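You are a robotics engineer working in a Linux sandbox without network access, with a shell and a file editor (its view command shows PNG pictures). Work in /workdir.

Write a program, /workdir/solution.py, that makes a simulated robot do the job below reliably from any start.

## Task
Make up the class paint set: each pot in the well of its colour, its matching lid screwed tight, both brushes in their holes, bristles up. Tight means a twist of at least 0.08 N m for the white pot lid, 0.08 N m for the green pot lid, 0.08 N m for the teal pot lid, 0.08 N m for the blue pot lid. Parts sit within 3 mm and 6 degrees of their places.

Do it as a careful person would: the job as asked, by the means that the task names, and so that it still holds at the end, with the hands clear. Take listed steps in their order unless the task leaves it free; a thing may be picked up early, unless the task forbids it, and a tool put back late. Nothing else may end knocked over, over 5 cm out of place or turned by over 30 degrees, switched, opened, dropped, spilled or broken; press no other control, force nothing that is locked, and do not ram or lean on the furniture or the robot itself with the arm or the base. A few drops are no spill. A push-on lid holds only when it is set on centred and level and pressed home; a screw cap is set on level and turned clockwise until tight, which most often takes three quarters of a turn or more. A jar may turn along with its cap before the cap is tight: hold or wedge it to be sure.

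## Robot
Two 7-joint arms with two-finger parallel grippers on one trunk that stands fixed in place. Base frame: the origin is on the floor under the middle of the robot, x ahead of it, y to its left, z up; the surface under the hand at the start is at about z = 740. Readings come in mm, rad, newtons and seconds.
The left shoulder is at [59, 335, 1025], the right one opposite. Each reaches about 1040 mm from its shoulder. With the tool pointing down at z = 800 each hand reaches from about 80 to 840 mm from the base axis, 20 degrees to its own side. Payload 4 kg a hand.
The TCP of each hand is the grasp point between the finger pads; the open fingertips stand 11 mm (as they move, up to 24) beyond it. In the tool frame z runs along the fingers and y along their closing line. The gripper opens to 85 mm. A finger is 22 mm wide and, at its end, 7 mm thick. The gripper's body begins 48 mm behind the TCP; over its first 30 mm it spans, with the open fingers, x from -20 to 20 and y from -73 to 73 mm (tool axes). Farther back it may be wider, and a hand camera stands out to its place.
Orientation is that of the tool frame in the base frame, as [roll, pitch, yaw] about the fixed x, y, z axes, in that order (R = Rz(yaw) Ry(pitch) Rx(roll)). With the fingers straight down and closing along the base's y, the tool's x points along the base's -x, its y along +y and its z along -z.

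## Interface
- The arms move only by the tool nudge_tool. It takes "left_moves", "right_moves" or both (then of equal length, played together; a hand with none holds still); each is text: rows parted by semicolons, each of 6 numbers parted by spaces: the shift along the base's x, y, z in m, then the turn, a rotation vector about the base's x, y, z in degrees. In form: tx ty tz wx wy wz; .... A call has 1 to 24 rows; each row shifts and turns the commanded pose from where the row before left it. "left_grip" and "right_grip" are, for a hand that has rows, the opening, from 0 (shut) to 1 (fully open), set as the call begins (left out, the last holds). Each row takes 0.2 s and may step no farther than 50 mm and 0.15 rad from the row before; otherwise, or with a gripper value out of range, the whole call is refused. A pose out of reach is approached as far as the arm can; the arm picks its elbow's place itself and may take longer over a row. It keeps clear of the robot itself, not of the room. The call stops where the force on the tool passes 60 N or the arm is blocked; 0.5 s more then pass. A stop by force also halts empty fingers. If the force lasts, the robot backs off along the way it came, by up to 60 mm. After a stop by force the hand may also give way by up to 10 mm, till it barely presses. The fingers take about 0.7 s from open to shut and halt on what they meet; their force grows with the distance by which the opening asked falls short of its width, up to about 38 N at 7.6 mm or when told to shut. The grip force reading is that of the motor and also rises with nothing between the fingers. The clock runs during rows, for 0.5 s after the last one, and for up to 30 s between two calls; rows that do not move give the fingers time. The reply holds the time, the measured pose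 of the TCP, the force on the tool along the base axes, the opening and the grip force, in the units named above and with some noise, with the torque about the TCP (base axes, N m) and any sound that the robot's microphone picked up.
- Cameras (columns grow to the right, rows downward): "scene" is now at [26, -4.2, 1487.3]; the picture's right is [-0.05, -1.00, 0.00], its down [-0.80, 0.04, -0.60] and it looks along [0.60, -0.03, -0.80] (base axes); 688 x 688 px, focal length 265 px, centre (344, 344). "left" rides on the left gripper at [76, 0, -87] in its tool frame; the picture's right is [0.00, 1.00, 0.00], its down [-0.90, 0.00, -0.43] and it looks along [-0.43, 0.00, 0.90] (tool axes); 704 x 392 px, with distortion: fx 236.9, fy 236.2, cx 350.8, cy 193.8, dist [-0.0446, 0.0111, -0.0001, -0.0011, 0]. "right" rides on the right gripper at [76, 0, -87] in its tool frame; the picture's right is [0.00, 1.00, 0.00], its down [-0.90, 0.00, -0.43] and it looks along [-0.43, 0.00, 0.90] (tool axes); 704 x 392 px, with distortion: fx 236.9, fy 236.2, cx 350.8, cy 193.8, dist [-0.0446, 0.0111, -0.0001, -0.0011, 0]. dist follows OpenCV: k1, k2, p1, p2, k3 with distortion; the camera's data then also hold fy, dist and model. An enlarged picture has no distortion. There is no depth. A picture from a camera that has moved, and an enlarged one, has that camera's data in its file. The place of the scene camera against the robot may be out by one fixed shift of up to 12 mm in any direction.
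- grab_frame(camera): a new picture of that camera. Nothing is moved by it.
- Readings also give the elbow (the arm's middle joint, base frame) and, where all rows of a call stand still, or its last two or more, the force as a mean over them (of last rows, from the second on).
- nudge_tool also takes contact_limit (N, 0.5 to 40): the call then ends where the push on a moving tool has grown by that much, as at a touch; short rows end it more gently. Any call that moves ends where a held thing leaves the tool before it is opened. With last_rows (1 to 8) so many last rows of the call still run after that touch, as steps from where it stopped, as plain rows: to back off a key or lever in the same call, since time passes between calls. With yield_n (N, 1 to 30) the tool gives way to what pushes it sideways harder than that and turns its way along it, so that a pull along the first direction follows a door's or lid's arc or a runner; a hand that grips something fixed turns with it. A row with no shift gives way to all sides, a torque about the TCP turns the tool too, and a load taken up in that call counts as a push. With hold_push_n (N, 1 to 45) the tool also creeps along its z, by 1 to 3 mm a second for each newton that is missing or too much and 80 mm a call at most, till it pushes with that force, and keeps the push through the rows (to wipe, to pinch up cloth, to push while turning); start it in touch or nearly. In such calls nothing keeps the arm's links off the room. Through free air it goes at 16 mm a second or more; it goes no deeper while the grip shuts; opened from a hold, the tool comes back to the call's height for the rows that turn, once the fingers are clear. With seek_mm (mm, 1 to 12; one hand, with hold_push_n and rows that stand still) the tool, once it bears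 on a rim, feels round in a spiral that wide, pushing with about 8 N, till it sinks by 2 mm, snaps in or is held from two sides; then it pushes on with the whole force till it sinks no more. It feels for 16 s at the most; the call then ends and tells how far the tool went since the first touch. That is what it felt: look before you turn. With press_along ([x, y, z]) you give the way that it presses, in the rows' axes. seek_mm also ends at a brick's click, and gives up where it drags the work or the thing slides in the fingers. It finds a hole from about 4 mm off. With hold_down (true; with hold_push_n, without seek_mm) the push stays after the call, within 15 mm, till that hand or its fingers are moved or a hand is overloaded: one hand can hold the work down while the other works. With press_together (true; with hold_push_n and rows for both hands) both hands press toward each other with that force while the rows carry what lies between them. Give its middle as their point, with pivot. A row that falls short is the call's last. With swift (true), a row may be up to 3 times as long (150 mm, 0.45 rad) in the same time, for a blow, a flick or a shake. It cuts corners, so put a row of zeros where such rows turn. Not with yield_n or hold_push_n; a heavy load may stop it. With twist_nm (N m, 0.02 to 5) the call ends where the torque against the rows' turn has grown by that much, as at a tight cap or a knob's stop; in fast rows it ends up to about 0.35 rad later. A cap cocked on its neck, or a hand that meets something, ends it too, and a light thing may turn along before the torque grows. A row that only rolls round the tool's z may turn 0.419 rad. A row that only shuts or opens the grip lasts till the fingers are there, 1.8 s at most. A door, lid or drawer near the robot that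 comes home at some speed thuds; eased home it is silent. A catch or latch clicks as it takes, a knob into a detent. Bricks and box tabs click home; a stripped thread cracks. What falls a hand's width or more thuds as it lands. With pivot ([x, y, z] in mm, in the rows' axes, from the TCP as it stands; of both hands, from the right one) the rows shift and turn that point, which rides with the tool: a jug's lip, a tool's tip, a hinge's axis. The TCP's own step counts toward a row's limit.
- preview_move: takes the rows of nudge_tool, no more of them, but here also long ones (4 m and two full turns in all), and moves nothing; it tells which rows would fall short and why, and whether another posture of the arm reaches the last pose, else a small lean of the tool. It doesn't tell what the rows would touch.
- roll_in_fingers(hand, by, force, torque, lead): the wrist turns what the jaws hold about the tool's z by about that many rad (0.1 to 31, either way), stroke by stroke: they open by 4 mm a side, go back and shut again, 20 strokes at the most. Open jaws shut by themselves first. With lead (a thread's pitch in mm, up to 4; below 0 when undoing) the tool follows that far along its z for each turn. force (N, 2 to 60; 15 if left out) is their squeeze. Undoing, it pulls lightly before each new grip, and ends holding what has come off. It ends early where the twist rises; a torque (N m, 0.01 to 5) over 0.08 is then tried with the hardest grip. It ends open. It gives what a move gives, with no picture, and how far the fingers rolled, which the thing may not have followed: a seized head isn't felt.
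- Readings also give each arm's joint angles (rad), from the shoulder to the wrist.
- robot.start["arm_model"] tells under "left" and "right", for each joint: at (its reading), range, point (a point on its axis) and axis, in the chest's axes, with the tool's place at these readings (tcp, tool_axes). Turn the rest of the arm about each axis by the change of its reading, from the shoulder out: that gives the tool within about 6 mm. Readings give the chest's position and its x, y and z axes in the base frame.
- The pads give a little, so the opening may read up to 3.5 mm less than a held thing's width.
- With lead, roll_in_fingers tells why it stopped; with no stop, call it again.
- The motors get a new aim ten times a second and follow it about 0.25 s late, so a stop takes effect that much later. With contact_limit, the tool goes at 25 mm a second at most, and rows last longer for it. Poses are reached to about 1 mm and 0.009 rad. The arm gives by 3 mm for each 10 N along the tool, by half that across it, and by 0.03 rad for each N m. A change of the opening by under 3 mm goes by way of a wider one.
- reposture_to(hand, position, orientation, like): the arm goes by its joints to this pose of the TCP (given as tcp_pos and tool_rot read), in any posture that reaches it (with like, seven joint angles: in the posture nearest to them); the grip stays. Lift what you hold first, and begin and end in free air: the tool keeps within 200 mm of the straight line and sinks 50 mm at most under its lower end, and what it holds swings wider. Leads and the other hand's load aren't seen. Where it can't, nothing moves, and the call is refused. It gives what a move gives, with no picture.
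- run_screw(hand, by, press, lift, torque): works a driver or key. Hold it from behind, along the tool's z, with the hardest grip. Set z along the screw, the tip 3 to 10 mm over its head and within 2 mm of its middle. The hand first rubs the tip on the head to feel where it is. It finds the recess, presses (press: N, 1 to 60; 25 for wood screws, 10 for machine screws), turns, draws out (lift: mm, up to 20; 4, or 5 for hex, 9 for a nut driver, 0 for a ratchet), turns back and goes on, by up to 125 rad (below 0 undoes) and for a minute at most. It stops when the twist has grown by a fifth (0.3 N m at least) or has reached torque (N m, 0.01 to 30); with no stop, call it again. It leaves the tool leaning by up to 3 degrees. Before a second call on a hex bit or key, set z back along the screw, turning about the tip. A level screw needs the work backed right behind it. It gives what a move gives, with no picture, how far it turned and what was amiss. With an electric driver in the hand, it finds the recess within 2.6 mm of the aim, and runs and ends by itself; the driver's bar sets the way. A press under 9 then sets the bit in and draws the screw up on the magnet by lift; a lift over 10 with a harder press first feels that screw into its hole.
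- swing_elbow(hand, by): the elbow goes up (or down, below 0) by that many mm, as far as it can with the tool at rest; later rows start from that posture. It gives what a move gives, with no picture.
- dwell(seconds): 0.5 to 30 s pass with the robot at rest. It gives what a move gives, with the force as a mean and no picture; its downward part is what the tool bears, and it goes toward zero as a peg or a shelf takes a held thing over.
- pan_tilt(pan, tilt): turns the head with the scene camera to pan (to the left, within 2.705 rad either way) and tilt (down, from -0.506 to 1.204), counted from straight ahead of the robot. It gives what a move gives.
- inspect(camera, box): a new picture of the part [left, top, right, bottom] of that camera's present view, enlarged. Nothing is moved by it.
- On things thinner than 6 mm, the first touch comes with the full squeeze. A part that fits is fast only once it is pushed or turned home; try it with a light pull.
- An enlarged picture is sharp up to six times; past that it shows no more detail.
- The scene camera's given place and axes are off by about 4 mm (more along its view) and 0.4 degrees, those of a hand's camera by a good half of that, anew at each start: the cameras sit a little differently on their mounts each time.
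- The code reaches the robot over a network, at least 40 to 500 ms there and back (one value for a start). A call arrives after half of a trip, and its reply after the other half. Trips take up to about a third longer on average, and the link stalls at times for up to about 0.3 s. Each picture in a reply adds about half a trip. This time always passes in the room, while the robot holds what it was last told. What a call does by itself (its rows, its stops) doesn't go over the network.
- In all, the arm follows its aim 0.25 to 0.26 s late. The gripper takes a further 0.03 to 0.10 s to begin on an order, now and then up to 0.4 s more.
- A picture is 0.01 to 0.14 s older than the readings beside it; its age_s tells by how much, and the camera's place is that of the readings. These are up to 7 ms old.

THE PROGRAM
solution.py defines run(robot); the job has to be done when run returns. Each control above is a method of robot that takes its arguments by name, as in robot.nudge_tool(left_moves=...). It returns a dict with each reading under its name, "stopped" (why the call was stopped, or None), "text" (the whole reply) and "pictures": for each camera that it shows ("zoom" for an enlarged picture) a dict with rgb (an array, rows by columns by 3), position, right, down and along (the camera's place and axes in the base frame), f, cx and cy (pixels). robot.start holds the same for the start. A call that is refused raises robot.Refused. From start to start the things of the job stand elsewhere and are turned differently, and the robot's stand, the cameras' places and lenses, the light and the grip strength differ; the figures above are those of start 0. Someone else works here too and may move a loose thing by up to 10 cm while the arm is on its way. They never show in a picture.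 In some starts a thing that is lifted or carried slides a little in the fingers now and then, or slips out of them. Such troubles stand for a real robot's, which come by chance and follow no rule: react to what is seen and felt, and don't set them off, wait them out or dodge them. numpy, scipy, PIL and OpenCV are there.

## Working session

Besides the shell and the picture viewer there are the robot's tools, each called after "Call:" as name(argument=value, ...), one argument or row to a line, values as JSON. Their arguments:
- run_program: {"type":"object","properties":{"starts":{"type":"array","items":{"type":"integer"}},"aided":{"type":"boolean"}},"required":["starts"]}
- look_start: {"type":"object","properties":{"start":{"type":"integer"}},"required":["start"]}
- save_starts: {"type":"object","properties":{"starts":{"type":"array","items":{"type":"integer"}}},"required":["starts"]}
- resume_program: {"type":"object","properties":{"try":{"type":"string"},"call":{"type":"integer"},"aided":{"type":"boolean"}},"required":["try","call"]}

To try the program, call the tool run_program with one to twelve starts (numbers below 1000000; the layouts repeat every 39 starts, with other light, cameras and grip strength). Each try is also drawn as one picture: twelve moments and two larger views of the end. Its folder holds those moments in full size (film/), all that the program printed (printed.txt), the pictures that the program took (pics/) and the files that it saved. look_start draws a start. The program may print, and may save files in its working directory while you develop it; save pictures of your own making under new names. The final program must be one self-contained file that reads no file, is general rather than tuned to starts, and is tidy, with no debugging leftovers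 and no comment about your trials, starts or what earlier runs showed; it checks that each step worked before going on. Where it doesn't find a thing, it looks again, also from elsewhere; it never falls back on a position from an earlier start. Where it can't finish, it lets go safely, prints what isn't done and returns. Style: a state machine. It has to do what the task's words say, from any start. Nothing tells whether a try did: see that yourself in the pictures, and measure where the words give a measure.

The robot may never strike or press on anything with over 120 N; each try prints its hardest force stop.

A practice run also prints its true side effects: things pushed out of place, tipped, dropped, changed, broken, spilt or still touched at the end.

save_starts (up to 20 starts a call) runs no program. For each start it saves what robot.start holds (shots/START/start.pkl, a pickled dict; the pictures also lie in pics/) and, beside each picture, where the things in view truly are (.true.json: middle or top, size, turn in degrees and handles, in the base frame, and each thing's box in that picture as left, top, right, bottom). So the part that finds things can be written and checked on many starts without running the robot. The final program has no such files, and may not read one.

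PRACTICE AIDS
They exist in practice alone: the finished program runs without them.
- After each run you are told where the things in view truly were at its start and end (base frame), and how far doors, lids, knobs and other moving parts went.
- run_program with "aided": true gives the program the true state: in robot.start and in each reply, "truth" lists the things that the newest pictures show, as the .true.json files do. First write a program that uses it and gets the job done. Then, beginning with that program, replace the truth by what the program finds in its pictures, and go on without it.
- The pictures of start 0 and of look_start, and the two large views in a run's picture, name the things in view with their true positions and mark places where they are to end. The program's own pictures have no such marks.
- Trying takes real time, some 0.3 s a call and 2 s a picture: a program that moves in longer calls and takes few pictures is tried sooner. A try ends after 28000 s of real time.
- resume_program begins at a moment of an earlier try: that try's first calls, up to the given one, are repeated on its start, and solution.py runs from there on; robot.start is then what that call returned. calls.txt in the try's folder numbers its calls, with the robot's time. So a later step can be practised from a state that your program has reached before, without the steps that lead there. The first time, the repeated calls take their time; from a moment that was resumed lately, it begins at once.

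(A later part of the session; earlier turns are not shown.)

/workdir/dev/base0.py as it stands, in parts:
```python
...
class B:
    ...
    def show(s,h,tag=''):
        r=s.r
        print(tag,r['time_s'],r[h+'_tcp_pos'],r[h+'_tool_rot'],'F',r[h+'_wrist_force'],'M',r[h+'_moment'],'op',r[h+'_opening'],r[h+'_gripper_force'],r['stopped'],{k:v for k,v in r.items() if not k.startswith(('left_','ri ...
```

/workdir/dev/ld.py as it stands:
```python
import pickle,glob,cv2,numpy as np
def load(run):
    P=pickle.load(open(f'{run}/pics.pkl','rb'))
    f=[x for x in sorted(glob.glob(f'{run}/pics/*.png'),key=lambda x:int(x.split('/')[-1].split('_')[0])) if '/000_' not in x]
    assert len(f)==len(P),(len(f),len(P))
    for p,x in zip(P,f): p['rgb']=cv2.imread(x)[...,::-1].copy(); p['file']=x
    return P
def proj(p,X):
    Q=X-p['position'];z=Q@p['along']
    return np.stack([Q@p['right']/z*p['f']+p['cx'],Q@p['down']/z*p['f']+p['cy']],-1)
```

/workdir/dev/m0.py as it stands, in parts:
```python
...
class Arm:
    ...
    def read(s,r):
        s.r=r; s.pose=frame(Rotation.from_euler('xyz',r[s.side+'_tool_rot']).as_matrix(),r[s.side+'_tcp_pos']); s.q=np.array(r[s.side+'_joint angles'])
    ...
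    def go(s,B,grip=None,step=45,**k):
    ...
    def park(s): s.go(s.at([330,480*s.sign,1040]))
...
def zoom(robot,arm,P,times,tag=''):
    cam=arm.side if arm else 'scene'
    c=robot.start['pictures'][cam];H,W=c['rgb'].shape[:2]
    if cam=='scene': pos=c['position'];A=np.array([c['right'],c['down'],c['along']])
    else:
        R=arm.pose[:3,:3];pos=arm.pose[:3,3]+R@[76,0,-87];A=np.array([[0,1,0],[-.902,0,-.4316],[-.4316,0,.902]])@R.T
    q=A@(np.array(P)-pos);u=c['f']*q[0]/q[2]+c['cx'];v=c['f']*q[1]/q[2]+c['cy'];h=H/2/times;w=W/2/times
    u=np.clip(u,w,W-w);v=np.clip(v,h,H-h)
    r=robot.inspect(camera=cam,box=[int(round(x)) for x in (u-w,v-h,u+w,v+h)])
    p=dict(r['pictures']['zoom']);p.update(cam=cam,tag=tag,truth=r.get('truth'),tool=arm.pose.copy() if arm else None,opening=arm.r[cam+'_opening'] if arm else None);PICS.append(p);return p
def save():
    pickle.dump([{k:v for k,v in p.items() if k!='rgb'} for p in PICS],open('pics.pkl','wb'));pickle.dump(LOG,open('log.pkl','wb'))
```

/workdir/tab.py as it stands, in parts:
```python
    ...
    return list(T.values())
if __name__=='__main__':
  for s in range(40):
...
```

View /workdir/v/m.png

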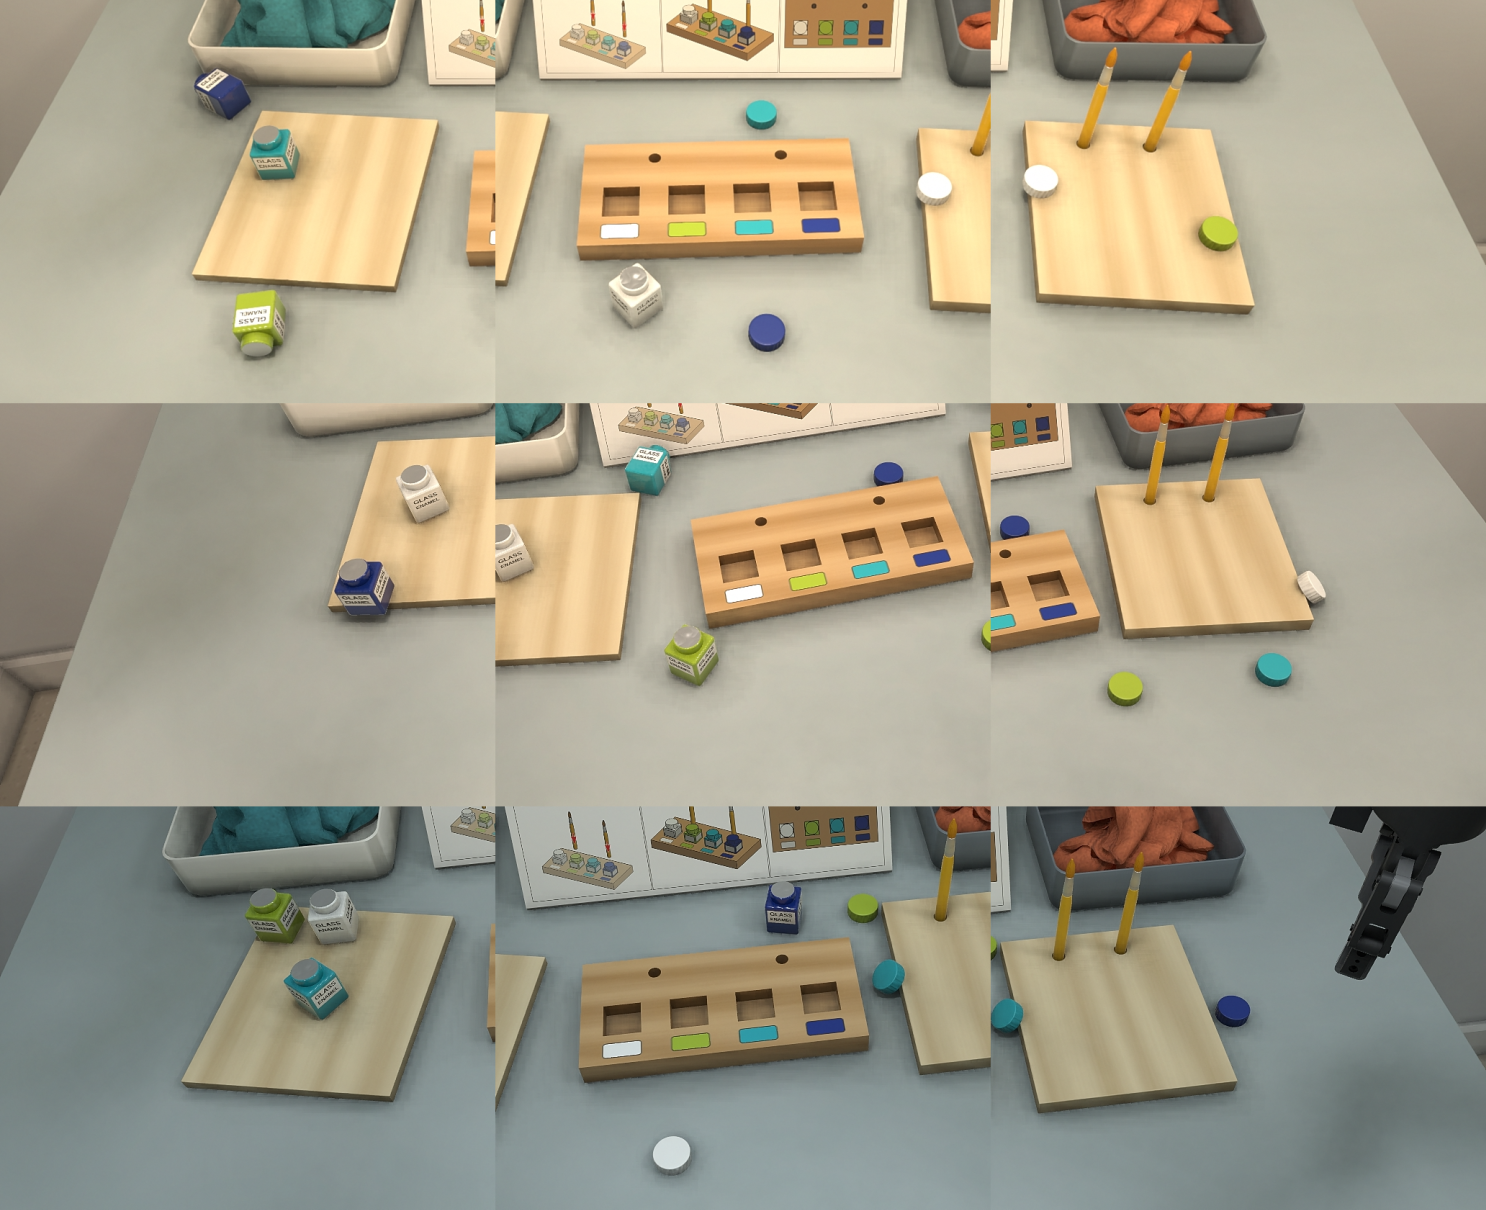

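```bash
cd /workdir; cat > dev/cs.py <<'E'
import sys;sys.path.insert(0,'dev')
from ld import *
def mosaic(P,z=740,res=1.0):
    X,Y=np.meshgrid(np.arange(930,330,-res),np.arange(640,-640,-res),indexing='ij')
    W=np.stack([X,Y,np.full_like(X,z)],-1);M=np.zeros(X.shape+(3,),'u1')
    for p in P:
        uv=proj(p,W).astype('f4');cv2.remap(p['rgb'],uv[...,0],uv[...,1],cv2.INTER_LINEAR,M,cv2.BORDER_TRANSPARENT)
    return M
out=[];pl=[]
for s in [21,27,22,7,31,36]:
    P=load(f'runs/009_start{s}');M=cv2.GaussianBlur(mosaic(P[:3]).astype('f4'),(0,0),1)+4
    ref=np.median(M[200:560,200:1080].reshape(-1,3),0);print(s,ref)
    L=np.log(M/ref);u=L[...,0]-L[...,1];v=L[...,2]-L[...,1]
    h=np.histogram2d(-v[120:].ravel(),u[120:].ravel(),bins=[np.arange(-1.3,1.9,.008),np.arange(-1.5,.9,.008)])[0]
    im=cv2.applyColorMap(np.clip(np.log1p(h)*60,0,255).astype('u1'),cv2.COLORMAP_INFERNO)
    for a in np.arange(-1.5,2,.5):
        for b in np.arange(-1.5,1,.5): cv2.circle(im,(int((b+1.5)/.008),int((a+1.3)/.008)),1,(0,255,0),-1)
    pl.append(im[...,::-1])
    out.append(cv2.resize(np.clip(np.stack([128+u*1000,128+L[...,1]*200,128+v*500],-1),0,255).astype('u1'),None,fx=.7,fy=.7,interpolation=cv2.INTER_AREA))
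A=np.hstack(pl);B=np.vstack([np.hstack(out[0:2]),np.hstack(out[2:4])])
cv2.imwrite('v/m.png',np.vstack([A[:,:B.shape[1]],B])[...,::-1])
E
python3 dev/cs.py
```

```text
21 [212.47362 202.2063  166.19743]
27 [188.52805 181.98917 159.71072]
22 [141.1301  149.83705 138.14328]
7 [162.79733 159.6066  130.71832]
31 [143.91904 146.70166 138.70178]
36 [164.86786  153.82346  127.806984]
```

View /workdir/v/m.png

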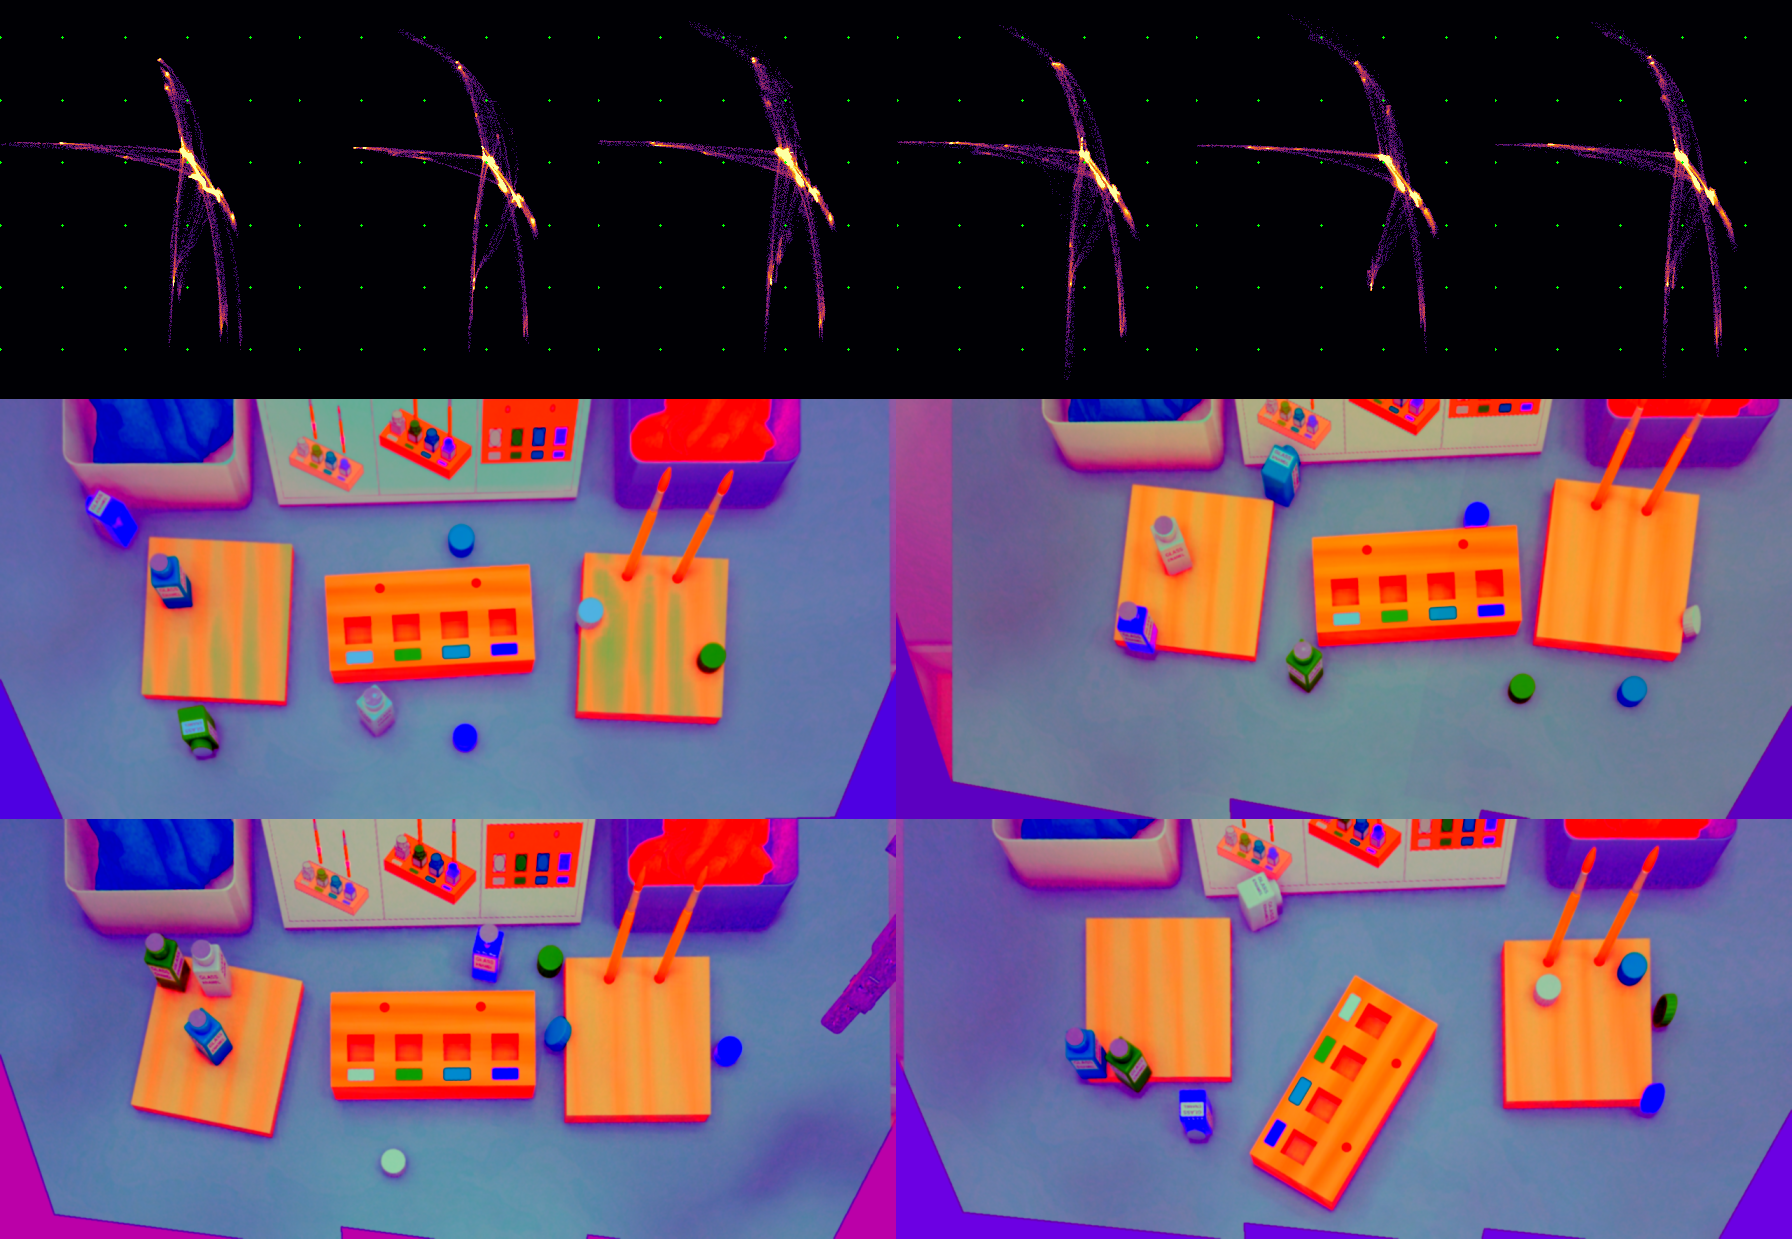

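```bash
cd /workdir; mkdir -p src; cat > src/a_geometry.py <<'E'
"""Makes up the class paint set: pots into their wells, lids screwed on, brushes in their holes.

The head camera finds the things and the hand cameras measure them, both by fitting edge models.
A planner picks grips that clear the neighbours and turn fallen parts upright. A state machine
does one transfer at a time and looks at the table again after each. Lengths are in mm.
"""
import itertools
from collections import Counter, namedtuple

import cv2
import numpy as np
from scipy import ndimage
from scipy.spatial.transform import Rotation

# ---------------------------------------------------------------------------------- geometry

X, Y, UP = np.eye(3)


def norm(v):
    return np.linalg.norm(v, axis=-1)


def unit(v):
    return v / (norm(v)[..., None] + 1e-12)


def dot(a, b):
    return np.sum(a * b, axis=-1)


def level(v):
    return v * np.array([1.0, 1.0, 0.0])


def angle_between(a, b):
    return np.arccos(np.clip(dot(unit(a), unit(b)), -1, 1))


def turn(vector):
    return Rotation.from_rotvec(vector).as_matrix()


def turn_between(start, end):
    """The rotation vector, in base axes, that takes one pose's axes to another's."""
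    return Rotation.from_matrix(end[:3, :3] @ start[:3, :3].T).as_rotvec()


def swing(a, b):
    """The least rotation that takes direction a to direction b."""
    return turn(unit(np.cross(a, b)) * angle_between(a, b)[..., None])


def axes(x, z):
    """The rotation with this z axis whose x axis is nearest to x."""
    z = unit(z)
    x = unit(x - z * dot(x, z)[..., None])
    return np.stack([x, np.cross(z, x), np.broadcast_to(z, x.shape)], axis=-1)


def frame(position=(0, 0, 0), rotation=np.eye(3)):
    pose = np.eye(4)
    pose[:3, :3], pose[:3, 3] = rotation, position
    return pose


def inverse(pose):
    return np.linalg.inv(pose)


def shifted(pose, shift):
    return frame(shift) @ pose


def twisted(pose, twist):
    """The pose shifted by twist[:3] and turned about its origin by twist[3:]."""
    return frame(pose[:3, 3] + twist[:3], turn(twist[3:]) @ pose[:3, :3])


def outward(pose, points):
    return points @ pose[:3, :3].T + pose[:3, 3]


def inward(pose, points):
    return (points - pose[:3, 3]) @ pose[:3, :3]


def grid(*ranges):
    return np.stack(np.meshgrid(*ranges, indexing='ij'), -1).reshape(-1, len(ranges)).astype(float)


def compass(count):
    """Evenly spread level directions."""
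    angles = np.arange(count) * 2 * np.pi / count
    return np.stack([np.cos(angles), np.sin(angles), 0 * angles], -1)


class Solid:
    """A box, or a cylinder about its own z axis."""

    def __init__(self, pose, half, is_round=False):
        self.pose, self.half, self.is_round = pose, np.array(half, float), is_round

    @classmethod
    def box(cls, low, high):
        low, high = np.minimum(low, high), np.maximum(low, high)
        return cls(frame((low + high) / 2), (high - low) / 2)

    @classmethod
    def rod(cls, radius, low, high):
        return cls(frame(UP * (low + high) / 2), (radius, radius, (high - low) / 2), True)

    def at(self, pose):
        return Solid(pose @ self.pose, self.half, self.is_round)

    def distance(self, points):
        """Signed distance from the surface."""
        local = inward(self.pose, points)
        over = np.abs(local) - self.half
        if self.is_round:
            over = np.stack([norm(local[..., :2]) - self.half[0], over[..., 2]], -1)
        return norm(np.maximum(over, 0)) + np.minimum(over.max(-1), 0)

    def hides(self, eye, points, grow=0.0):
        """Whether the solid lies between the eye and each point."""
        start, half = inward(self.pose, points), self.half + grow
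        way = inward(self.pose, eye) - start + 1e-9
        a, b = (-half - start) / way, (half - start) / way
        enter, leave = np.minimum(a, b), np.maximum(a, b)
        if self.is_round:
            speed = dot(way[..., :2], way[..., :2])
            middle = -dot(start[..., :2], way[..., :2]) / speed
            square = middle ** 2 - (dot(start[..., :2], start[..., :2]) - half[0] ** 2) / speed
            chord = np.sign(square) * np.sqrt(np.abs(square))
            enter[..., :2], leave[..., :2] = (middle - chord)[..., None], (middle + chord)[..., None]
        return np.maximum(enter.max(-1), 0) < np.minimum(leave.min(-1), 1)

    def skin(self, step):
        """Points all over the surface, about a step apart."""
        ticks = [np.linspace(-h, h, int(np.ceil(2 * h / step)) + 1) for h in self.half]
        points = grid(*ticks)
        points = points[(np.abs(points) > self.half - 1e-6).any(-1)]
        if self.is_round:
            points[:, :2] = unit(points[:, :2]) * np.abs(points[:, :2]).max(-1, keepdims=True)
        return points


E
cat > src/b_shapes.py <<'E'
# ------------------------------------------------------------------------- the things' shapes

TABLE_Z = 740.0
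COLOURS = ('white', 'green', 'teal', 'blue')
WELLS = grid([-99, -33, 33, 99], [-12], [14])
PATCHES = WELLS - 37 * Y
HOLES = grid([-66, 66], [44], [14])
WELL_DEPTH = 16.0
SHOULDER, NECK_RADIUS = 15.0, 13.5
LABEL_LOW, LABEL_HIGH, LABEL_HALF = -8.0, 11.0, 16.0


def edge_samples(points, tangents, side_a, side_b, sharp):
    """Rows of point, tangent, the normals of the two faces that meet there, and sharpness.

    A sharp edge shows where either face is seen, a smooth one only where it is the outline.
    """
    columns = np.broadcast_arrays(points, tangents, side_a, side_b)
    return np.hstack([*columns, np.full((len(columns[0]), 1), float(sharp))])


def line_edge(a, b, side_a, side_b, step, sharp=True):
    count = max(int(norm(b - a) / step), 2)
    along = (np.arange(count)[:, None] + 0.5) / count
    return edge_samples(a + (b - a) * along, unit(b - a), side_a, side_b, sharp)


def rim_edge(centre, radius, face, count, wall=True):
    out = compass(count)
    return edge_samples(centre + out * radius, np.cross(UP, out), face, out if wall else face, True)


def wall_edges(radius, low, high, step):
    out = compass(96)
    return np.vstack([line_edge(out[i] * radius + UP * low, out[i] * radius + UP * high,
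                                out[i - 2], out[i + 2], step, False) for i in range(0, 96, 4)])


def rectangle_edges(centre, half_a, half_b, step):
    face = unit(np.cross(half_a, half_b))
    corners = [centre + a * half_a + b * half_b for a, b in ((1, 1), (-1, 1), (-1, -1), (1, -1))]
    return np.vstack([line_edge(corners[i - 1], corners[i], face, face, step) for i in range(4)])


def rounded_box_edges(box, radius, step):
    rows, core = [], box.half - radius
    for k, sign_a, sign_b in itertools.product(range(3), (-1, 1), (-1, 1)):
        along, a, b = np.eye(3)[k], np.eye(3)[k - 1] * sign_a, np.eye(3)[k - 2] * sign_b
        normals = [a * np.cos(t) + b * np.sin(t) for t in np.linspace(0, np.pi / 2, 5)]
        for i in (1, 3):
            middle = box.pose[:3, 3] + (a + b) * core + normals[i] * radius
            rows.append(line_edge(middle - along * core, middle + along * core,
                                  normals[i - 1], normals[i + 1], step, False))
    return np.vstack(rows)


class Shape:
    """Solids for hiding and touching, edges to fit, and points that bear the thing's colour."""

    def __init__(self, name, solids, edges, paint=None, step=4.0):
        self.name, self.solids, self.edges, self.paint = name, solids, np.vstack(edges), paint
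        self.skin = np.vstack([solid.skin(step) for solid in solids])


def pot_sides(across, heights):
    """The same points on each of a pot's four sides."""
    return np.vstack([grid([18], across, heights) @ axes(out, UP).T for out in compass(4)])


def pot_shape():
    body = Solid.box((-18, -18, -26), (18, 18, SHOULDER))
    edges = [rounded_box_edges(body, 2.0, 3.5), wall_edges(NECK_RADIUS, SHOULDER + 1, 26, 2.5),
             rim_edge(26 * UP, NECK_RADIUS - 0.3, UP, 32)]
    edges += [rectangle_edges(out * 18 + UP * (LABEL_LOW + LABEL_HIGH) / 2,
                              np.cross(UP, out) * LABEL_HALF, UP * (LABEL_HIGH - LABEL_LOW) / 2, 4.5)
              for out in compass(4)]
    across = np.linspace(-13, 13, 5)
    paint = np.vstack([pot_sides(across, [-22, -17, -12]), grid(across, across, [-26]),
                       compass(16) * NECK_RADIUS + 21 * UP, compass(16) * 16 + SHOULDER * UP])
    return Shape('pot', [body, Solid.rod(NECK_RADIUS, SHOULDER, 26)], edges, paint)


def lid_shape():
    solid = Solid.rod(17, -6.5, 6.5)
    edges = [wall_edges(17, -6, 6, 2.9), rim_edge(6.3 * UP, 16.7, UP, 36),
             rim_edge(-6.5 * UP, 17, -UP, 36)]
    faces = [compass(12) * radius + UP * z for radius in (5, 10, 14) for z in (-6.5, 6.5)]
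    return Shape('lid', [solid], edges, np.vstack([compass(24) * 17] + faces))


def brush_shape():
    edges = [wall_edges(6, -73, 30, 3.0), rim_edge(-75 * UP, 5.7, -UP, 16)]
    paint = np.vstack([compass(8) * 6 + UP * z for z in range(-70, 31, 5)])
    return Shape('brush', [Solid.rod(6, -75, 35), Solid.rod(4.5, 35, 75)], edges, paint)


def slab_shape(name, half, marks=()):
    top = rectangle_edges(half[2] * UP, half[0] * X, half[1] * Y, 6.0)
    return Shape(name, [Solid(frame(), half)], [top, *marks], step=6.0)


POT, LID, BRUSH = pot_shape(), lid_shape(), brush_shape()
HOLDER = slab_shape('holder', (140, 65, 14),
                    [rectangle_edges(well, 18.5 * X, 18.5 * Y, 4.0) for well in WELLS]
                    + [rim_edge(hole, 6.5, UP, 20, wall=False) for hole in HOLES])
POT_BOARD = slab_shape('pot board', (100, 110, 6))
LID_BOARD = slab_shape('lid board', (100, 110, 9))


class Thing:
    def __init__(self, shape, pose, colour='wood', score=0.0):
        self.shape, self.pose, self.colour, self.score = shape, pose, colour, score

    def __str__(self):
        return f'{self.colour} {self.shape.name}'

    @property
    def centre(self):
        return self.pose[:3, 3]

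    @property
    def axis(self):
        return self.pose[:3, 2]

    @property
    def solids(self):
        return [solid.at(self.pose) for solid in self.shape.solids]

    @property
    def skin(self):
        return outward(self.pose, self.shape.skin)

    def at(self, pose):
        return Thing(self.shape, pose, self.colour, self.score)


def solids_of(things):
    return [solid for thing in things for solid in thing.solids]


E
cat > src/c_views.py <<'E'
# ------------------------------------------------------------------ pictures and edge fitting

EDGE_HALF_STRENGTH = 0.03
FREE = np.array([10, 10, 10, 0.5, 0.5, 0.5])
SLIDING = np.array([10, 10, 1e-3, 1e-5, 1e-5, 0.3])
FIXED = np.full(6, 1e-5)


class Camera:
    """A camera with what has been learnt of it: its colour cast and its error on the mount."""

    def __init__(self, name, picture):
        self.name, self.first = name, picture
        self.error, self.table_colour = np.zeros(6), np.ones(3, np.float32)
        self.slack = np.repeat([8.0, 0.007] if name == 'scene' else [2.5, 0.004], 3)
        near_table = grid(range(350, 450, 10), range(-500, 500, 10), [TABLE_Z])
        view = View.of(self, picture)
        self.table_colour = np.median(view.colours(near_table[view.covers(near_table)]), axis=0)


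def camera_pose(picture):
    return frame(picture['position'], axes(np.array(picture['right']), np.array(picture['along'])))


def sample(image, pixels):
    pixels = np.asarray(pixels, np.float32)
    if not pixels.size:
        return np.zeros(pixels.shape[:-1] + image.shape[2:], image.dtype)
    rows = pixels.reshape(len(pixels), -1, 2)
    return cv2.remap(image, rows, None, cv2.INTER_LINEAR).reshape(pixels.shape[:-1] + image.shape[2:])


def has_colour(rgb, colour):
    """Tells colours apart by their hue against the table's, which is (1, 1, 1)."""
    red, green, blue = np.moveaxis(np.log(rgb + 0.03), -1, 0)
    u, v = red - green, blue - green
    if colour == 'teal':
        return (u < -0.2) & (np.abs(v) < -0.5 * u)
    if colour == 'blue':
        return (v > 0.18) & (u > -0.9 * v)
    if colour == 'green':
        return (v < -0.2) & (u > 0.7 * v) & (u < np.where(v < -0.5, 0.06, -0.04))
    if colour == 'yellow':
        return (v < -0.75) & (u > 0.1) & (u < -0.45 * v)
    if colour == 'wood':
        return (v < -0.13) & (v > -0.8) & (u > -0.22 - 0.55 * v) & (u < -v)
    return (np.abs(u) < 0.16) & (v > -0.13) & (v < 0.18) & ((u > 0.035) | (green > 0.22)) & (green > -0.7)


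class View:
    """A picture, in units of the table's colour, with the place of its camera."""

    def __init__(self, camera, rgb, lens, mount, gaze=np.eye(4), blinds=()):
        self.camera, self.rgb, self.lens = camera, rgb, lens
        self.mount, self.gaze, self.blinds = mount, gaze, list(blinds)
        self._tensor = None

    @classmethod
    def of(cls, camera, picture, blinds=()):
        lens = np.array([[picture['f'], 0, picture['cx'] - 0.5],
                         [0, picture['f'], picture['cy'] - 0.5], [0, 0, 1]])
        rgb = (picture['rgb'].astype(np.float32) + 1) / camera.table_colour
        return cls(camera, rgb, lens, camera_pose(picture), blinds=blinds)

    @property
    def pose(self):
        return self.mount @ twisted(np.eye(4), self.camera.error) @ self.gaze

    @property
    def eye(self):
        return self.pose[:3, 3]

    def project(self, points):
        image = inward(self.pose, points) @ self.lens.T
        return image[..., :2] / np.maximum(image[..., 2:], 1.0)

    def cast(self, pixels, height):
        """Where the rays through these pixels meet a level plane."""
        pixels = np.concatenate([pixels, np.ones_like(pixels[..., :1])], -1)
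        rays = pixels @ (self.pose[:3, :3] @ inverse(self.lens)).T
        return self.eye + rays * (height - self.eye[2]) / rays[..., 2:]

    def colours(self, points):
        return sample(self.rgb, self.project(points))

    def covers(self, points):
        return self.colours(points)[..., 1] > 0

    def shows(self, points, solids):
        seen, eye = self.covers(points), self.eye
        for solid in solids:
            seen &= ~solid.hides(eye, points, -0.9)
        for solid in self.blinds:
            seen &= ~solid.hides(eye, points, 0.8)
        return seen

    def turned(self, rotation, focal, centre, size):
        """The picture that a camera at the same place with other axes would take."""
        lens = np.array([[focal, 0, centre[0]], [0, focal, centre[1]], [0, 0, 1]])
        change = self.pose[:3, :3].T @ rotation
        warp = self.lens @ change @ inverse(lens)
        shrink = self.lens[0, 0] / focal
        rgb = cv2.GaussianBlur(self.rgb, (0, 0), 0.4 * shrink) if shrink > 1.3 else self.rgb
        rgb = cv2.warpPerspective(rgb, warp, size, flags=cv2.INTER_LINEAR | cv2.WARP_INVERSE_MAP,
                                  borderMode=cv2.BORDER_REPLICATE)
        rgb *= cv2.warpPerspective(np.ones_like(self.rgb), warp, size,
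                                   flags=cv2.INTER_NEAREST | cv2.WARP_INVERSE_MAP)
        return View(self.camera, rgb, lens, self.mount, self.gaze @ frame(rotation=change), self.blinds)

    def around(self, point, radius, per_mm=2.0):
        """A cut-out that looks straight at the point."""
        way, half = point - self.eye, int(radius * per_mm)
        return self.turned(axes(self.pose[:3, 0], way), per_mm * norm(way), (half, half),
                           (2 * half + 1, 2 * half + 1))

    @property
    def tensor(self):
        """Products of the gradients (xx, xy, yy), summed over brightness and two hues."""
        if self._tensor is None:
            red, green, blue = cv2.split(cv2.GaussianBlur(self.rgb, (0, 0), 0.8))
            light = (red + green + blue) / 3
            hues = cv2.GaussianBlur(cv2.merge([2.5 * (red - green), 2 * (blue - green)]), (0, 0), 0.7)
            layers = np.dstack([light, hues])
            gx = cv2.Sobel(layers, cv2.CV_32F, 1, 0, scale=1 / 8)
            gy = cv2.Sobel(layers, cv2.CV_32F, 0, 1, scale=1 / 8)
            inside = cv2.erode((self.rgb[..., 1] > 0).astype(np.float32), np.ones((9, 9)))
            gain = inside / (0.3 + 0.7 * cv2.blur(light, (15, 15))) ** 2
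            self._tensor = cv2.merge([dot(a, b) * gain for a, b in ((gx, gx), (gx, gy), (gy, gy))])
        return self._tensor


def edge_strength(tensor, nx, ny):
    """The contrast across an edge with this normal; none where the edge runs another way."""
    xx, xy, yy = np.moveaxis(tensor, -1, 0)
    across = xx * nx * nx + 2 * xy * nx * ny + yy * ny * ny
    return np.sqrt(np.maximum(across - 3 * (xx + yy - across), 0))


def saturate(strength):
    return strength ** 2 / (strength ** 2 + EDGE_HALF_STRENGTH ** 2)


def facing_edges(shape, eye):
    """Which of a shape's edge samples face an eye (or each of several), given in its frame."""
    edges = shape.edges
    a = eye @ edges[:, 6:9].T - dot(edges[:, :3], edges[:, 6:9])
    b = eye @ edges[:, 9:12].T - dot(edges[:, :3], edges[:, 9:12])
    is_mark = dot(edges[:, 6:9], edges[:, 9:12]) > 0.999
    sharp = np.maximum(a, b) > is_mark * 0.25 * norm(eye)[..., None]
    return np.where(edges[:, 12] > 0, sharp, a * b < 0)


def match_edges(thing, view, solids, reach):
    """For each edge sample in sight: its place, its normal, the way to the edge seen, its worth."""
    eye = view.eye
    edges = thing.shape.edges[facing_edges(thing.shape, inward(thing.pose, eye))]
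    points = outward(thing.pose, edges[:, :3])
    seen = view.shows(points, solids + thing.solids)
    points = points[seen]
    normals = np.cross(edges[seen, 3:6] @ thing.pose[:3, :3].T, unit(points - eye))
    length, normals = norm(normals), unit(normals)
    pixels = view.project(points)
    step = view.project(points + normals) - pixels
    tangent = unit(view.project(points + edges[seen, 3:6] @ thing.pose[:3, :3].T) - pixels)
    offsets = np.linspace(-reach, reach, 2 * int(max(10, 3 * reach)) + 1)
    tensors = sample(view.tensor, pixels[:, None] + step[:, None] * offsets[:, None])
    strength = edge_strength(tensors, -tangent[:, 1:], tangent[:, :1])
    strength = ndimage.gaussian_filter1d(strength, 0.2 / (offsets[1] - offsets[0]), mode='nearest')
    is_peak = np.zeros(strength.shape, bool)
    is_peak[:, 1:-1] = (strength[:, 1:-1] >= strength[:, :-2]) & (strength[:, 1:-1] > strength[:, 2:])
    appeal = is_peak * np.sqrt(strength) * saturate(strength) * np.exp(-1.5 * (offsets / reach) ** 2)
    best = (np.arange(len(points)), appeal.argmax(-1))
    return points, normals, offsets[best[1]], saturate(strength[best]) * is_peak[best], length


def refine(things, views, solids=(), slack=FREE, reaches=(4, 2.5, 1.5, 1.2), cameras=()):
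    """Moves the things, and these cameras on their mounts, till their edges lie on those seen."""
    stiffness = np.concatenate([slack] * len(things) + [camera.slack for camera in cameras]) ** -2.0
    moved = np.concatenate([np.zeros(6 * len(things))] + [camera.error for camera in cameras])
    for reach in reaches:
        rows, gaps, worths = [], [], []
        for (i, thing), view in itertools.product(enumerate(things), views):
            others = list(solids) + solids_of(other for other in things if other is not thing)
            points, normals, gap, worth, length = match_edges(thing, view, others, reach)
            row = np.zeros((len(points), len(things) + len(cameras), 2, 3))
            row[:, i] = np.stack([normals, np.cross(points - thing.centre, normals)], 1)
            if view.camera in cameras:
                pull = np.stack([normals, np.cross(points - view.eye, normals)], 1)
                row[:, len(things) + cameras.index(view.camera)] = -pull @ view.mount[:3, :3]
            rows.append(row.reshape(len(points), len(moved)))
            gaps.append(gap)
            worths.append(worth * length)
        rows, gaps, worths = np.vstack(rows), np.concatenate(gaps), np.concatenate(worths)
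        step = np.zeros(len(moved))
        for scale in reach * np.array([0.8, 0.4, 0.25]):
            weighted = rows.T * 4 * worths / (1 + ((gaps - rows @ step) / scale) ** 2) ** 2
            step = np.linalg.solve(weighted @ rows + np.diag(stiffness), weighted @ gaps - stiffness * moved)
        moved += step
        for thing, twist in zip(things, step.reshape(-1, 6)):
            thing.pose = twisted(thing.pose, twist)
        for camera, error in zip(cameras, moved.reshape(-1, 6)[len(things):]):
            camera.error = error.copy()


def edge_score(thing, views, solids=()):
    """The share of the edges that should be in sight that the pictures do show."""
    found = total = 0.0
    for view in views:
        _, _, gap, worth, length = match_edges(thing, view, list(solids), 1.5)
        found += np.sum(length * worth * np.exp(-(gap / 1.1) ** 2))
        total += np.sum(length)
    return found / (total + 4)


E
cat > dev/t_cal.py <<'E'
import sys;sys.path.insert(0,'dev')
from ld import load
import pickle,time
for f in ['a_geometry','b_shapes','c_views']: exec(open(f'src/{f}.py').read())
np.set_printoptions(precision=2,suppress=True,linewidth=200)
def setup(s):
    P=load(f'runs/009_start{s}');st=pickle.load(open(f'shots/{s}/start.pkl','rb'))
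    C={n:Camera(n,st['pictures'][n]) for n in ['scene','left','right']}
    T={(t['name'],tuple(t['centre'])):t for p in P for t in p['truth']}.values()
    g=lambda n,sh:[Thing(sh,frame(t['centre'],turn(UP*np.radians(t['yaw'])))) for t in T if n in t['name']][0]
    th=[g('holder',HOLDER),g('pot board',POT_BOARD),g('lid board',LID_BOARD)]
    p0=th[0].pose.copy()
    V=[View.of(C[p['cam']],p) for p in P if p['tag'] in('survey','holder')]
    t=time.time()
    refine(th,V[:3],slack=FIXED,reaches=(20,14,8,4),cameras=[C['scene']])
    refine(th,V,slack=SLIDING,reaches=(8,5,3,1.5,1.2,1.2),cameras=list(C.values()))
    print(s,(th[0].pose-p0)[:2,3],np.degrees(turn_between(p0,th[0].pose))[2].round(2),*[c.error*[1,1,1,57,57,57] for c in C.values()],np.array([edge_score(th[0],[v]) for v in V[3:]]))
    return P,C,th,V
if __name__=='__main__':
  for s in [7,10,14,20,21,27]:
    P,C,th,V=setup(s)
    o=[]
    for v in V[3:]:
        p,n,g,w,l=match_edges(th[0],v,[],1.2);q=inward(th[0].pose,p);nn=n@th[0].pose[:3,:3]
        for k,(cs,r) in enumerate([(WELLS,28),(HOLES,8),(np.zeros((1,3)),999)]):
            d=q[:,None]-cs;i=norm(d).argmin(1);d=level(d[np.arange(len(q)),i]);m=(norm(d)<r)&(w>.7)
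            if k==2: m&=(abs(q[:,0])>139)|(abs(q[:,1])>64)
            o+=[(k,x) for x in (g*np.sign(dot(nn,d)))[m]]
    o=np.array(o);print('    ',[(np.median(o[o[:,0]==k,1]).round(2),o[o[:,0]==k,1].std().round(2)) for k in range(3)])
E
python3 dev/t_cal.py | sed 's/np.float64//g'
```

```text
7 [-0.51  0.04] 0.01 [ 1.29  6.03  8.35 -0.04  0.1   0.27] [-1.05  3.77  0.77 -0.11 -0.1   0.38] [ 0.13  0.37  0.64 -0.17  0.    0.02] [0.85 0.94 0.93 0.65 0.94 0.81]
     [((0.0), (0.37)), ((-0.12), (0.37)), ((0.12), (0.38))]
10 [-0.33 -0.57] 0.46 [10.92  5.3   9.92  0.19 -0.29 -0.19] [-3.05  1.25 -3.07 -0.09  0.07 -0.57] [-1.31  0.55 -0.31 -0.12  0.15 -0.73] [0.86 0.9  0.87 0.92 0.95 0.86]
     [((0.0), (0.23)), ((-0.12), (0.25)), ((0.12), (0.22))]
14 [ 0.71 -0.3 ] 0.6 [ 7.12  4.08  0.07 -0.17 -0.28 -0.4 ] [-0.06 -0.08  3.91  0.06  0.3  -0.34] [ 0.88  0.12 -0.11 -0.14  0.09 -0.56] [0.93 0.95 0.87 0.73 0.96 0.95]
     [((0.0), (0.29)), ((-0.12), (0.3)), ((0.12), (0.26))]
20 [0.75 0.5 ] 0.29 [ 2.49 -0.38 14.75 -0.25 -0.44 -0.2 ] [ 0.82 -1.79 -4.28 -0.23  0.04 -0.51] [-1.01  2.57  3.43 -0.11  0.29 -0.42] [0.77 0.9  0.8  0.88 0.95 0.94]
     [((0.0), (0.33)), ((-0.12), (0.3)), ((0.0), (0.37))]
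21 [-0.44  0.13] -0.67 [-9.59  2.04  4.6   0.09  0.58  0.71] [ 1.09 -0.94  2.6   0.01 -0.22  0.67] [ 0.49 -1.52 -3.34 -0.05 -0.39  0.81] [0.92 0.95 0.68 0.86 0.93 0.92]
     [((0.0), (0.32)), ((-0.12), (0.3)), ((0.0), (0.33))]
27 [-0.07 -0.17] -0.39 [-4.86  5.8  -2.65 -0.11 -0.07  0.6 ] [ 2.72 -2.9  -3.34  0.   -0.29  0.23] [ 0.03 -1.87  3.88 -0.05  0.01  0.46] [0.9  0.95 0.91 0.94 0.96 0.92]
     [((0.0), (0.17)), ((-0.12), (0.18)), ((0.0), (0.16))]
```

```bash
cd /workdir; cat > dev/t2.py <<'E'
from t_cal import *
for s in [7,14,21,27]:
    P,C,th,V=setup(s)
    Q=[p for p in P if p['tag']=='holder']
    for v,p in zip(V[3:],Q):
        h=th[0].at(th[0].pose);refine([h],[v],slack=SLIDING)
        _,_,g,w,_=match_edges(h,v,[],1.2)
        M=inverse(p['tool'])@camera_pose(p)
        print('   ',(h.centre-th[0].centre)[:2],np.degrees(turn_between(th[0].pose,h.pose))[2].round(2),g[w>.7].std().round(2),p['age_s'],M[:3,3],np.degrees(Rotation.from_matrix(M[:3,:3]).as_euler('zyx')))
E
python3 dev/t2.py
```

```text
7 [-0.51  0.04] 0.01 [ 1.29  6.03  8.35 -0.04  0.1   0.27] [-1.05  3.77  0.77 -0.11 -0.1   0.38] [ 0.13  0.37  0.64 -0.17  0.    0.02] [0.85 0.94 0.93 0.65 0.94 0.81]
    [0.28 0.45] -0.08 0.11 0.037 [ 77.07  -1.02 -86.73] [ 89.92 -25.5    0.04]
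    [-0.03  0.06] -0.06 0.12 0.042 [ 76.14  -0.33 -86.85] [ 89.84 -25.58   0.  ]
    [-0.01  0.23] -0.12 0.14 0.024 [ 76.1    0.35 -87.02] [ 89.84 -25.5   -0.15]
    [-0.49 -0.7 ] 0.12 0.13 0.026 [ 75.19  -0.33 -87.86] [ 90.04 -25.32   0.01]
    [-0.02 -0.1 ] 0.1 0.12 0.041 [ 74.66   0.03 -87.4 ] [ 89.9  -25.55  -0.02]
    [ 0.57 -0.51] 0.07 0.18 0.022 [ 75.89   1.06 -87.63] [ 89.91 -25.6   -0.09]
14 [ 0.71 -0.3 ] 0.6 [ 7.12  4.08  0.07 -0.17 -0.28 -0.4 ] [-0.06 -0.08  3.91  0.06  0.3  -0.34] [ 0.88  0.12 -0.11 -0.14  0.09 -0.56] [0.93 0.95 0.87 0.73 0.96 0.95]
    [-0.07  0.13] -0.07 0.18 0.111 [ 75.27  -0.1  -87.02] [ 90.03 -25.43   0.01]
    [-0.03  0.03] 0.02 0.13 0.109 [ 75.52   0.25 -87.15] [ 89.96 -25.43   0.08]
    [-0.43  0.13] -0.01 0.18 0.121 [ 75.98   0.11 -87.11] [ 90.06 -25.57   0.05]
    [ 0.86 -0.28] -0.03 0.11 0.116 [ 75.08   0.41 -87.87] [ 90.01 -25.45  -0.08]
    [0.05 0.  ] 0.0 0.09 0.116 [ 76.11   0.54 -88.03] [ 89.92 -25.49  -0.1 ]
    [ 0.03 -0.08] 0.03 0.13 0.117 [ 76.55  -0.15 -87.98] [ 90.07 -25.43   0.17]
21 [-0.44  0.13] -0.67 [-9.59  2.04  4.6   0.09  0.58  0.71] [ 1.09 -0.94  2.6   0.01 -0.22  0.67] [ 0.49 -1.52 -3.34 -0.05 -0.39  0.81] [0.92 0.95 0.68 0.86 0.93 0.92]
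    [ 0.03 -0.08] 0.03 0.13 0.051 [ 76.35   0.07 -86.96] [ 89.98 -25.4   -0.07]
    [ 0.14 -0.05] -0.03 0.1 0.033 [ 75.95  -0.34 -87.  ] [ 89.87 -25.44   0.03]
    [0.84 0.3 ] 0.01 0.16 0.037 [ 75.2    0.08 -87.96] [ 89.91 -25.47   0.07]
    [-0.43  0.29] -0.0 0.17 0.039 [ 76.16  -0.52 -87.65] [ 90.   -25.5   -0.17]
    [-0.06 -0.19] 0.03 0.13 0.053 [ 75.25  -1.11 -87.75] [ 89.79 -25.4   -0.13]
    [-0.05 -0.  ] -0.03 0.15 0.031 [ 75.     0.48 -87.34] [ 89.88 -25.42  -0.03]
27 [-0.07 -0.17] -0.39 [-4.86  5.8  -2.65 -0.11 -0.07  0.6 ] [ 2.72 -2.9  -3.34  0.   -0.29  0.23] [ 0.03 -1.87  3.88 -0.05  0.01  0.46] [0.9  0.95 0.91 0.94 0.96 0.92]
    [ 0.03 -0.1 ] 0.04 0.14 0.023 [ 75.67  -0.31 -86.54] [ 89.77 -25.41   0.1 ]
    [ 0.03 -0.12] 0.0 0.1 0.019 [ 75.82  -0.15 -87.1 ] [ 89.99 -25.5    0.14]
    [0.24 0.01] 0.0 0.16 0.039 [ 75.14  -0.05 -87.01] [ 89.93 -25.54  -0.06]
    [-0.19  0.09] -0.04 0.12 0.032 [ 76.15  -0.87 -87.51] [ 90.03 -25.45  -0.08]
    [ 0.05 -0.02] -0.0 0.09 0.038 [ 75.56  -0.52 -87.55] [ 89.97 -25.47   0.06]
    [-0.13  0.16] -0.03 0.12 0.034 [ 75.44   0.87 -87.92] [ 90.07 -25.5    0.09]
```

```bash
cd /workdir; cat dev/m0.py > solution.py; cat >> solution.py <<'E'
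def run(robot):
    L,R=Arm(robot,'left'),Arm(robot,'right')
    R.park()
    H=np.array([595,25,768.]);a=L
    for roll,c in [(-1.5,[560,100,940]),(0,[500,30,940]),(1.5,[600,-40,940])]:
        a.go(a.at(c,-UP,roll))
        for i in range(4):
            zoom(robot,a,H,1.6,'settle')['aim']=a.aim; a.read(robot.dwell(seconds=.5))
    for i in range(12):
        B=a.aim.copy();B[0,3]+=.3 if i<7 else -.3;a.go(B);a.read(robot.dwell(seconds=.5));zoom(robot,a,H,1.6,'step')['aim']=a.aim
    save()
E
```

```text
(no output)
```

Call:
run_program(
  starts=[21],
  aided=true,
)

```text
start 21: the program ran to its end; ended at 78 s after 66 calls; force stops 0; side effects: none; picture: runs/010_start21/film.png
truly, at the start (base frame, mm): paint pot holder middle [595.0, 25.0, 754.0], turned -87.0 degrees; white enamel pot middle [471.0, 100.0, 766.0], turned 133.0 degrees; green enamel pot middle [443.0, 345.0, 758.0], turned -170.0 degrees; teal enamel pot middle [638.0, 375.0, 778.0], turned 4.0 degrees; blue enamel pot middle [743.0, 469.0, 758.0], turned -145.0 degrees; chubby yellow brush middle [656.0, -318.0, 821.0], turned -93.0 degrees; chubby yellow brush middle [659.0, -248.0, 821.0], turned -93.0 degrees; white pot lid middle [602.0, -195.0, 764.0], turned -155.0 degrees; green pot lid middle [540.0, -361.0, 764.0], turned 146.0 degrees; teal pot lid middle [719.0, -19.0, 746.0], turned 130.0 degrees; blue pot lid middle [442.0, -23.0, 746.0], turned 148.0 degrees; lid board middle [578.0, -285.0, 749.0], turned -93.0 degrees; pot board middle [607.0, 323.0, 746.0], turned -93.0 degrees
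truly, at the end (base frame, mm): paint pot holder middle [595.0, 25.0, 754.0], turned -87.0 degrees; white enamel pot middle [471.0, 100.0, 766.0], turned 133.0 degrees; green enamel pot middle [443.0, 345.0, 758.0], turned -170.0 degrees; teal enamel pot middle [638.0, 375.0, 778.0], turned 4.0 degrees; blue enamel pot middle [743.0, 469.0, 758.0], turned -145.0 degrees; chubby yellow brush middle [656.0, -318.0, 821.0], turned -93.0 degrees; chubby yellow brush middle [659.0, -248.0, 821.0], turned -93.0 degrees; white pot lid middle [602.0, -195.0, 764.0], turned -155.0 degrees; green pot lid middle [540.0, -361.0, 764.0], turned 146.0 degrees; teal pot lid middle [719.0, -19.0, 746.0], turned 130.0 degrees; blue pot lid middle [442.0, -23.0, 746.0], turned 148.0 degrees; leaflet middle [873.0, 30.0, 873.0], turned -89.0 degrees; lid board middle [578.0, -285.0, 749.0], turned -93.0 degrees; pot board middle [607.0, 323.0, 746.0], turned -93.0 degrees; orange t-shirt middle [867.0, -359.0, 781.0], its own corners (two of the hem, then the upper outer ends) [[849.0, -390.0, 745.0], [855.0, -331.0, 746.0], [838.0, -263.0, 745.0], [902.0, -422.0, 745.0]], the middle of its top edge [860.0, -325.0, 802.0], 16% lying open; grey shirt basket middle [863.0, -350.0, 770.0], turned -90.0 degrees
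```

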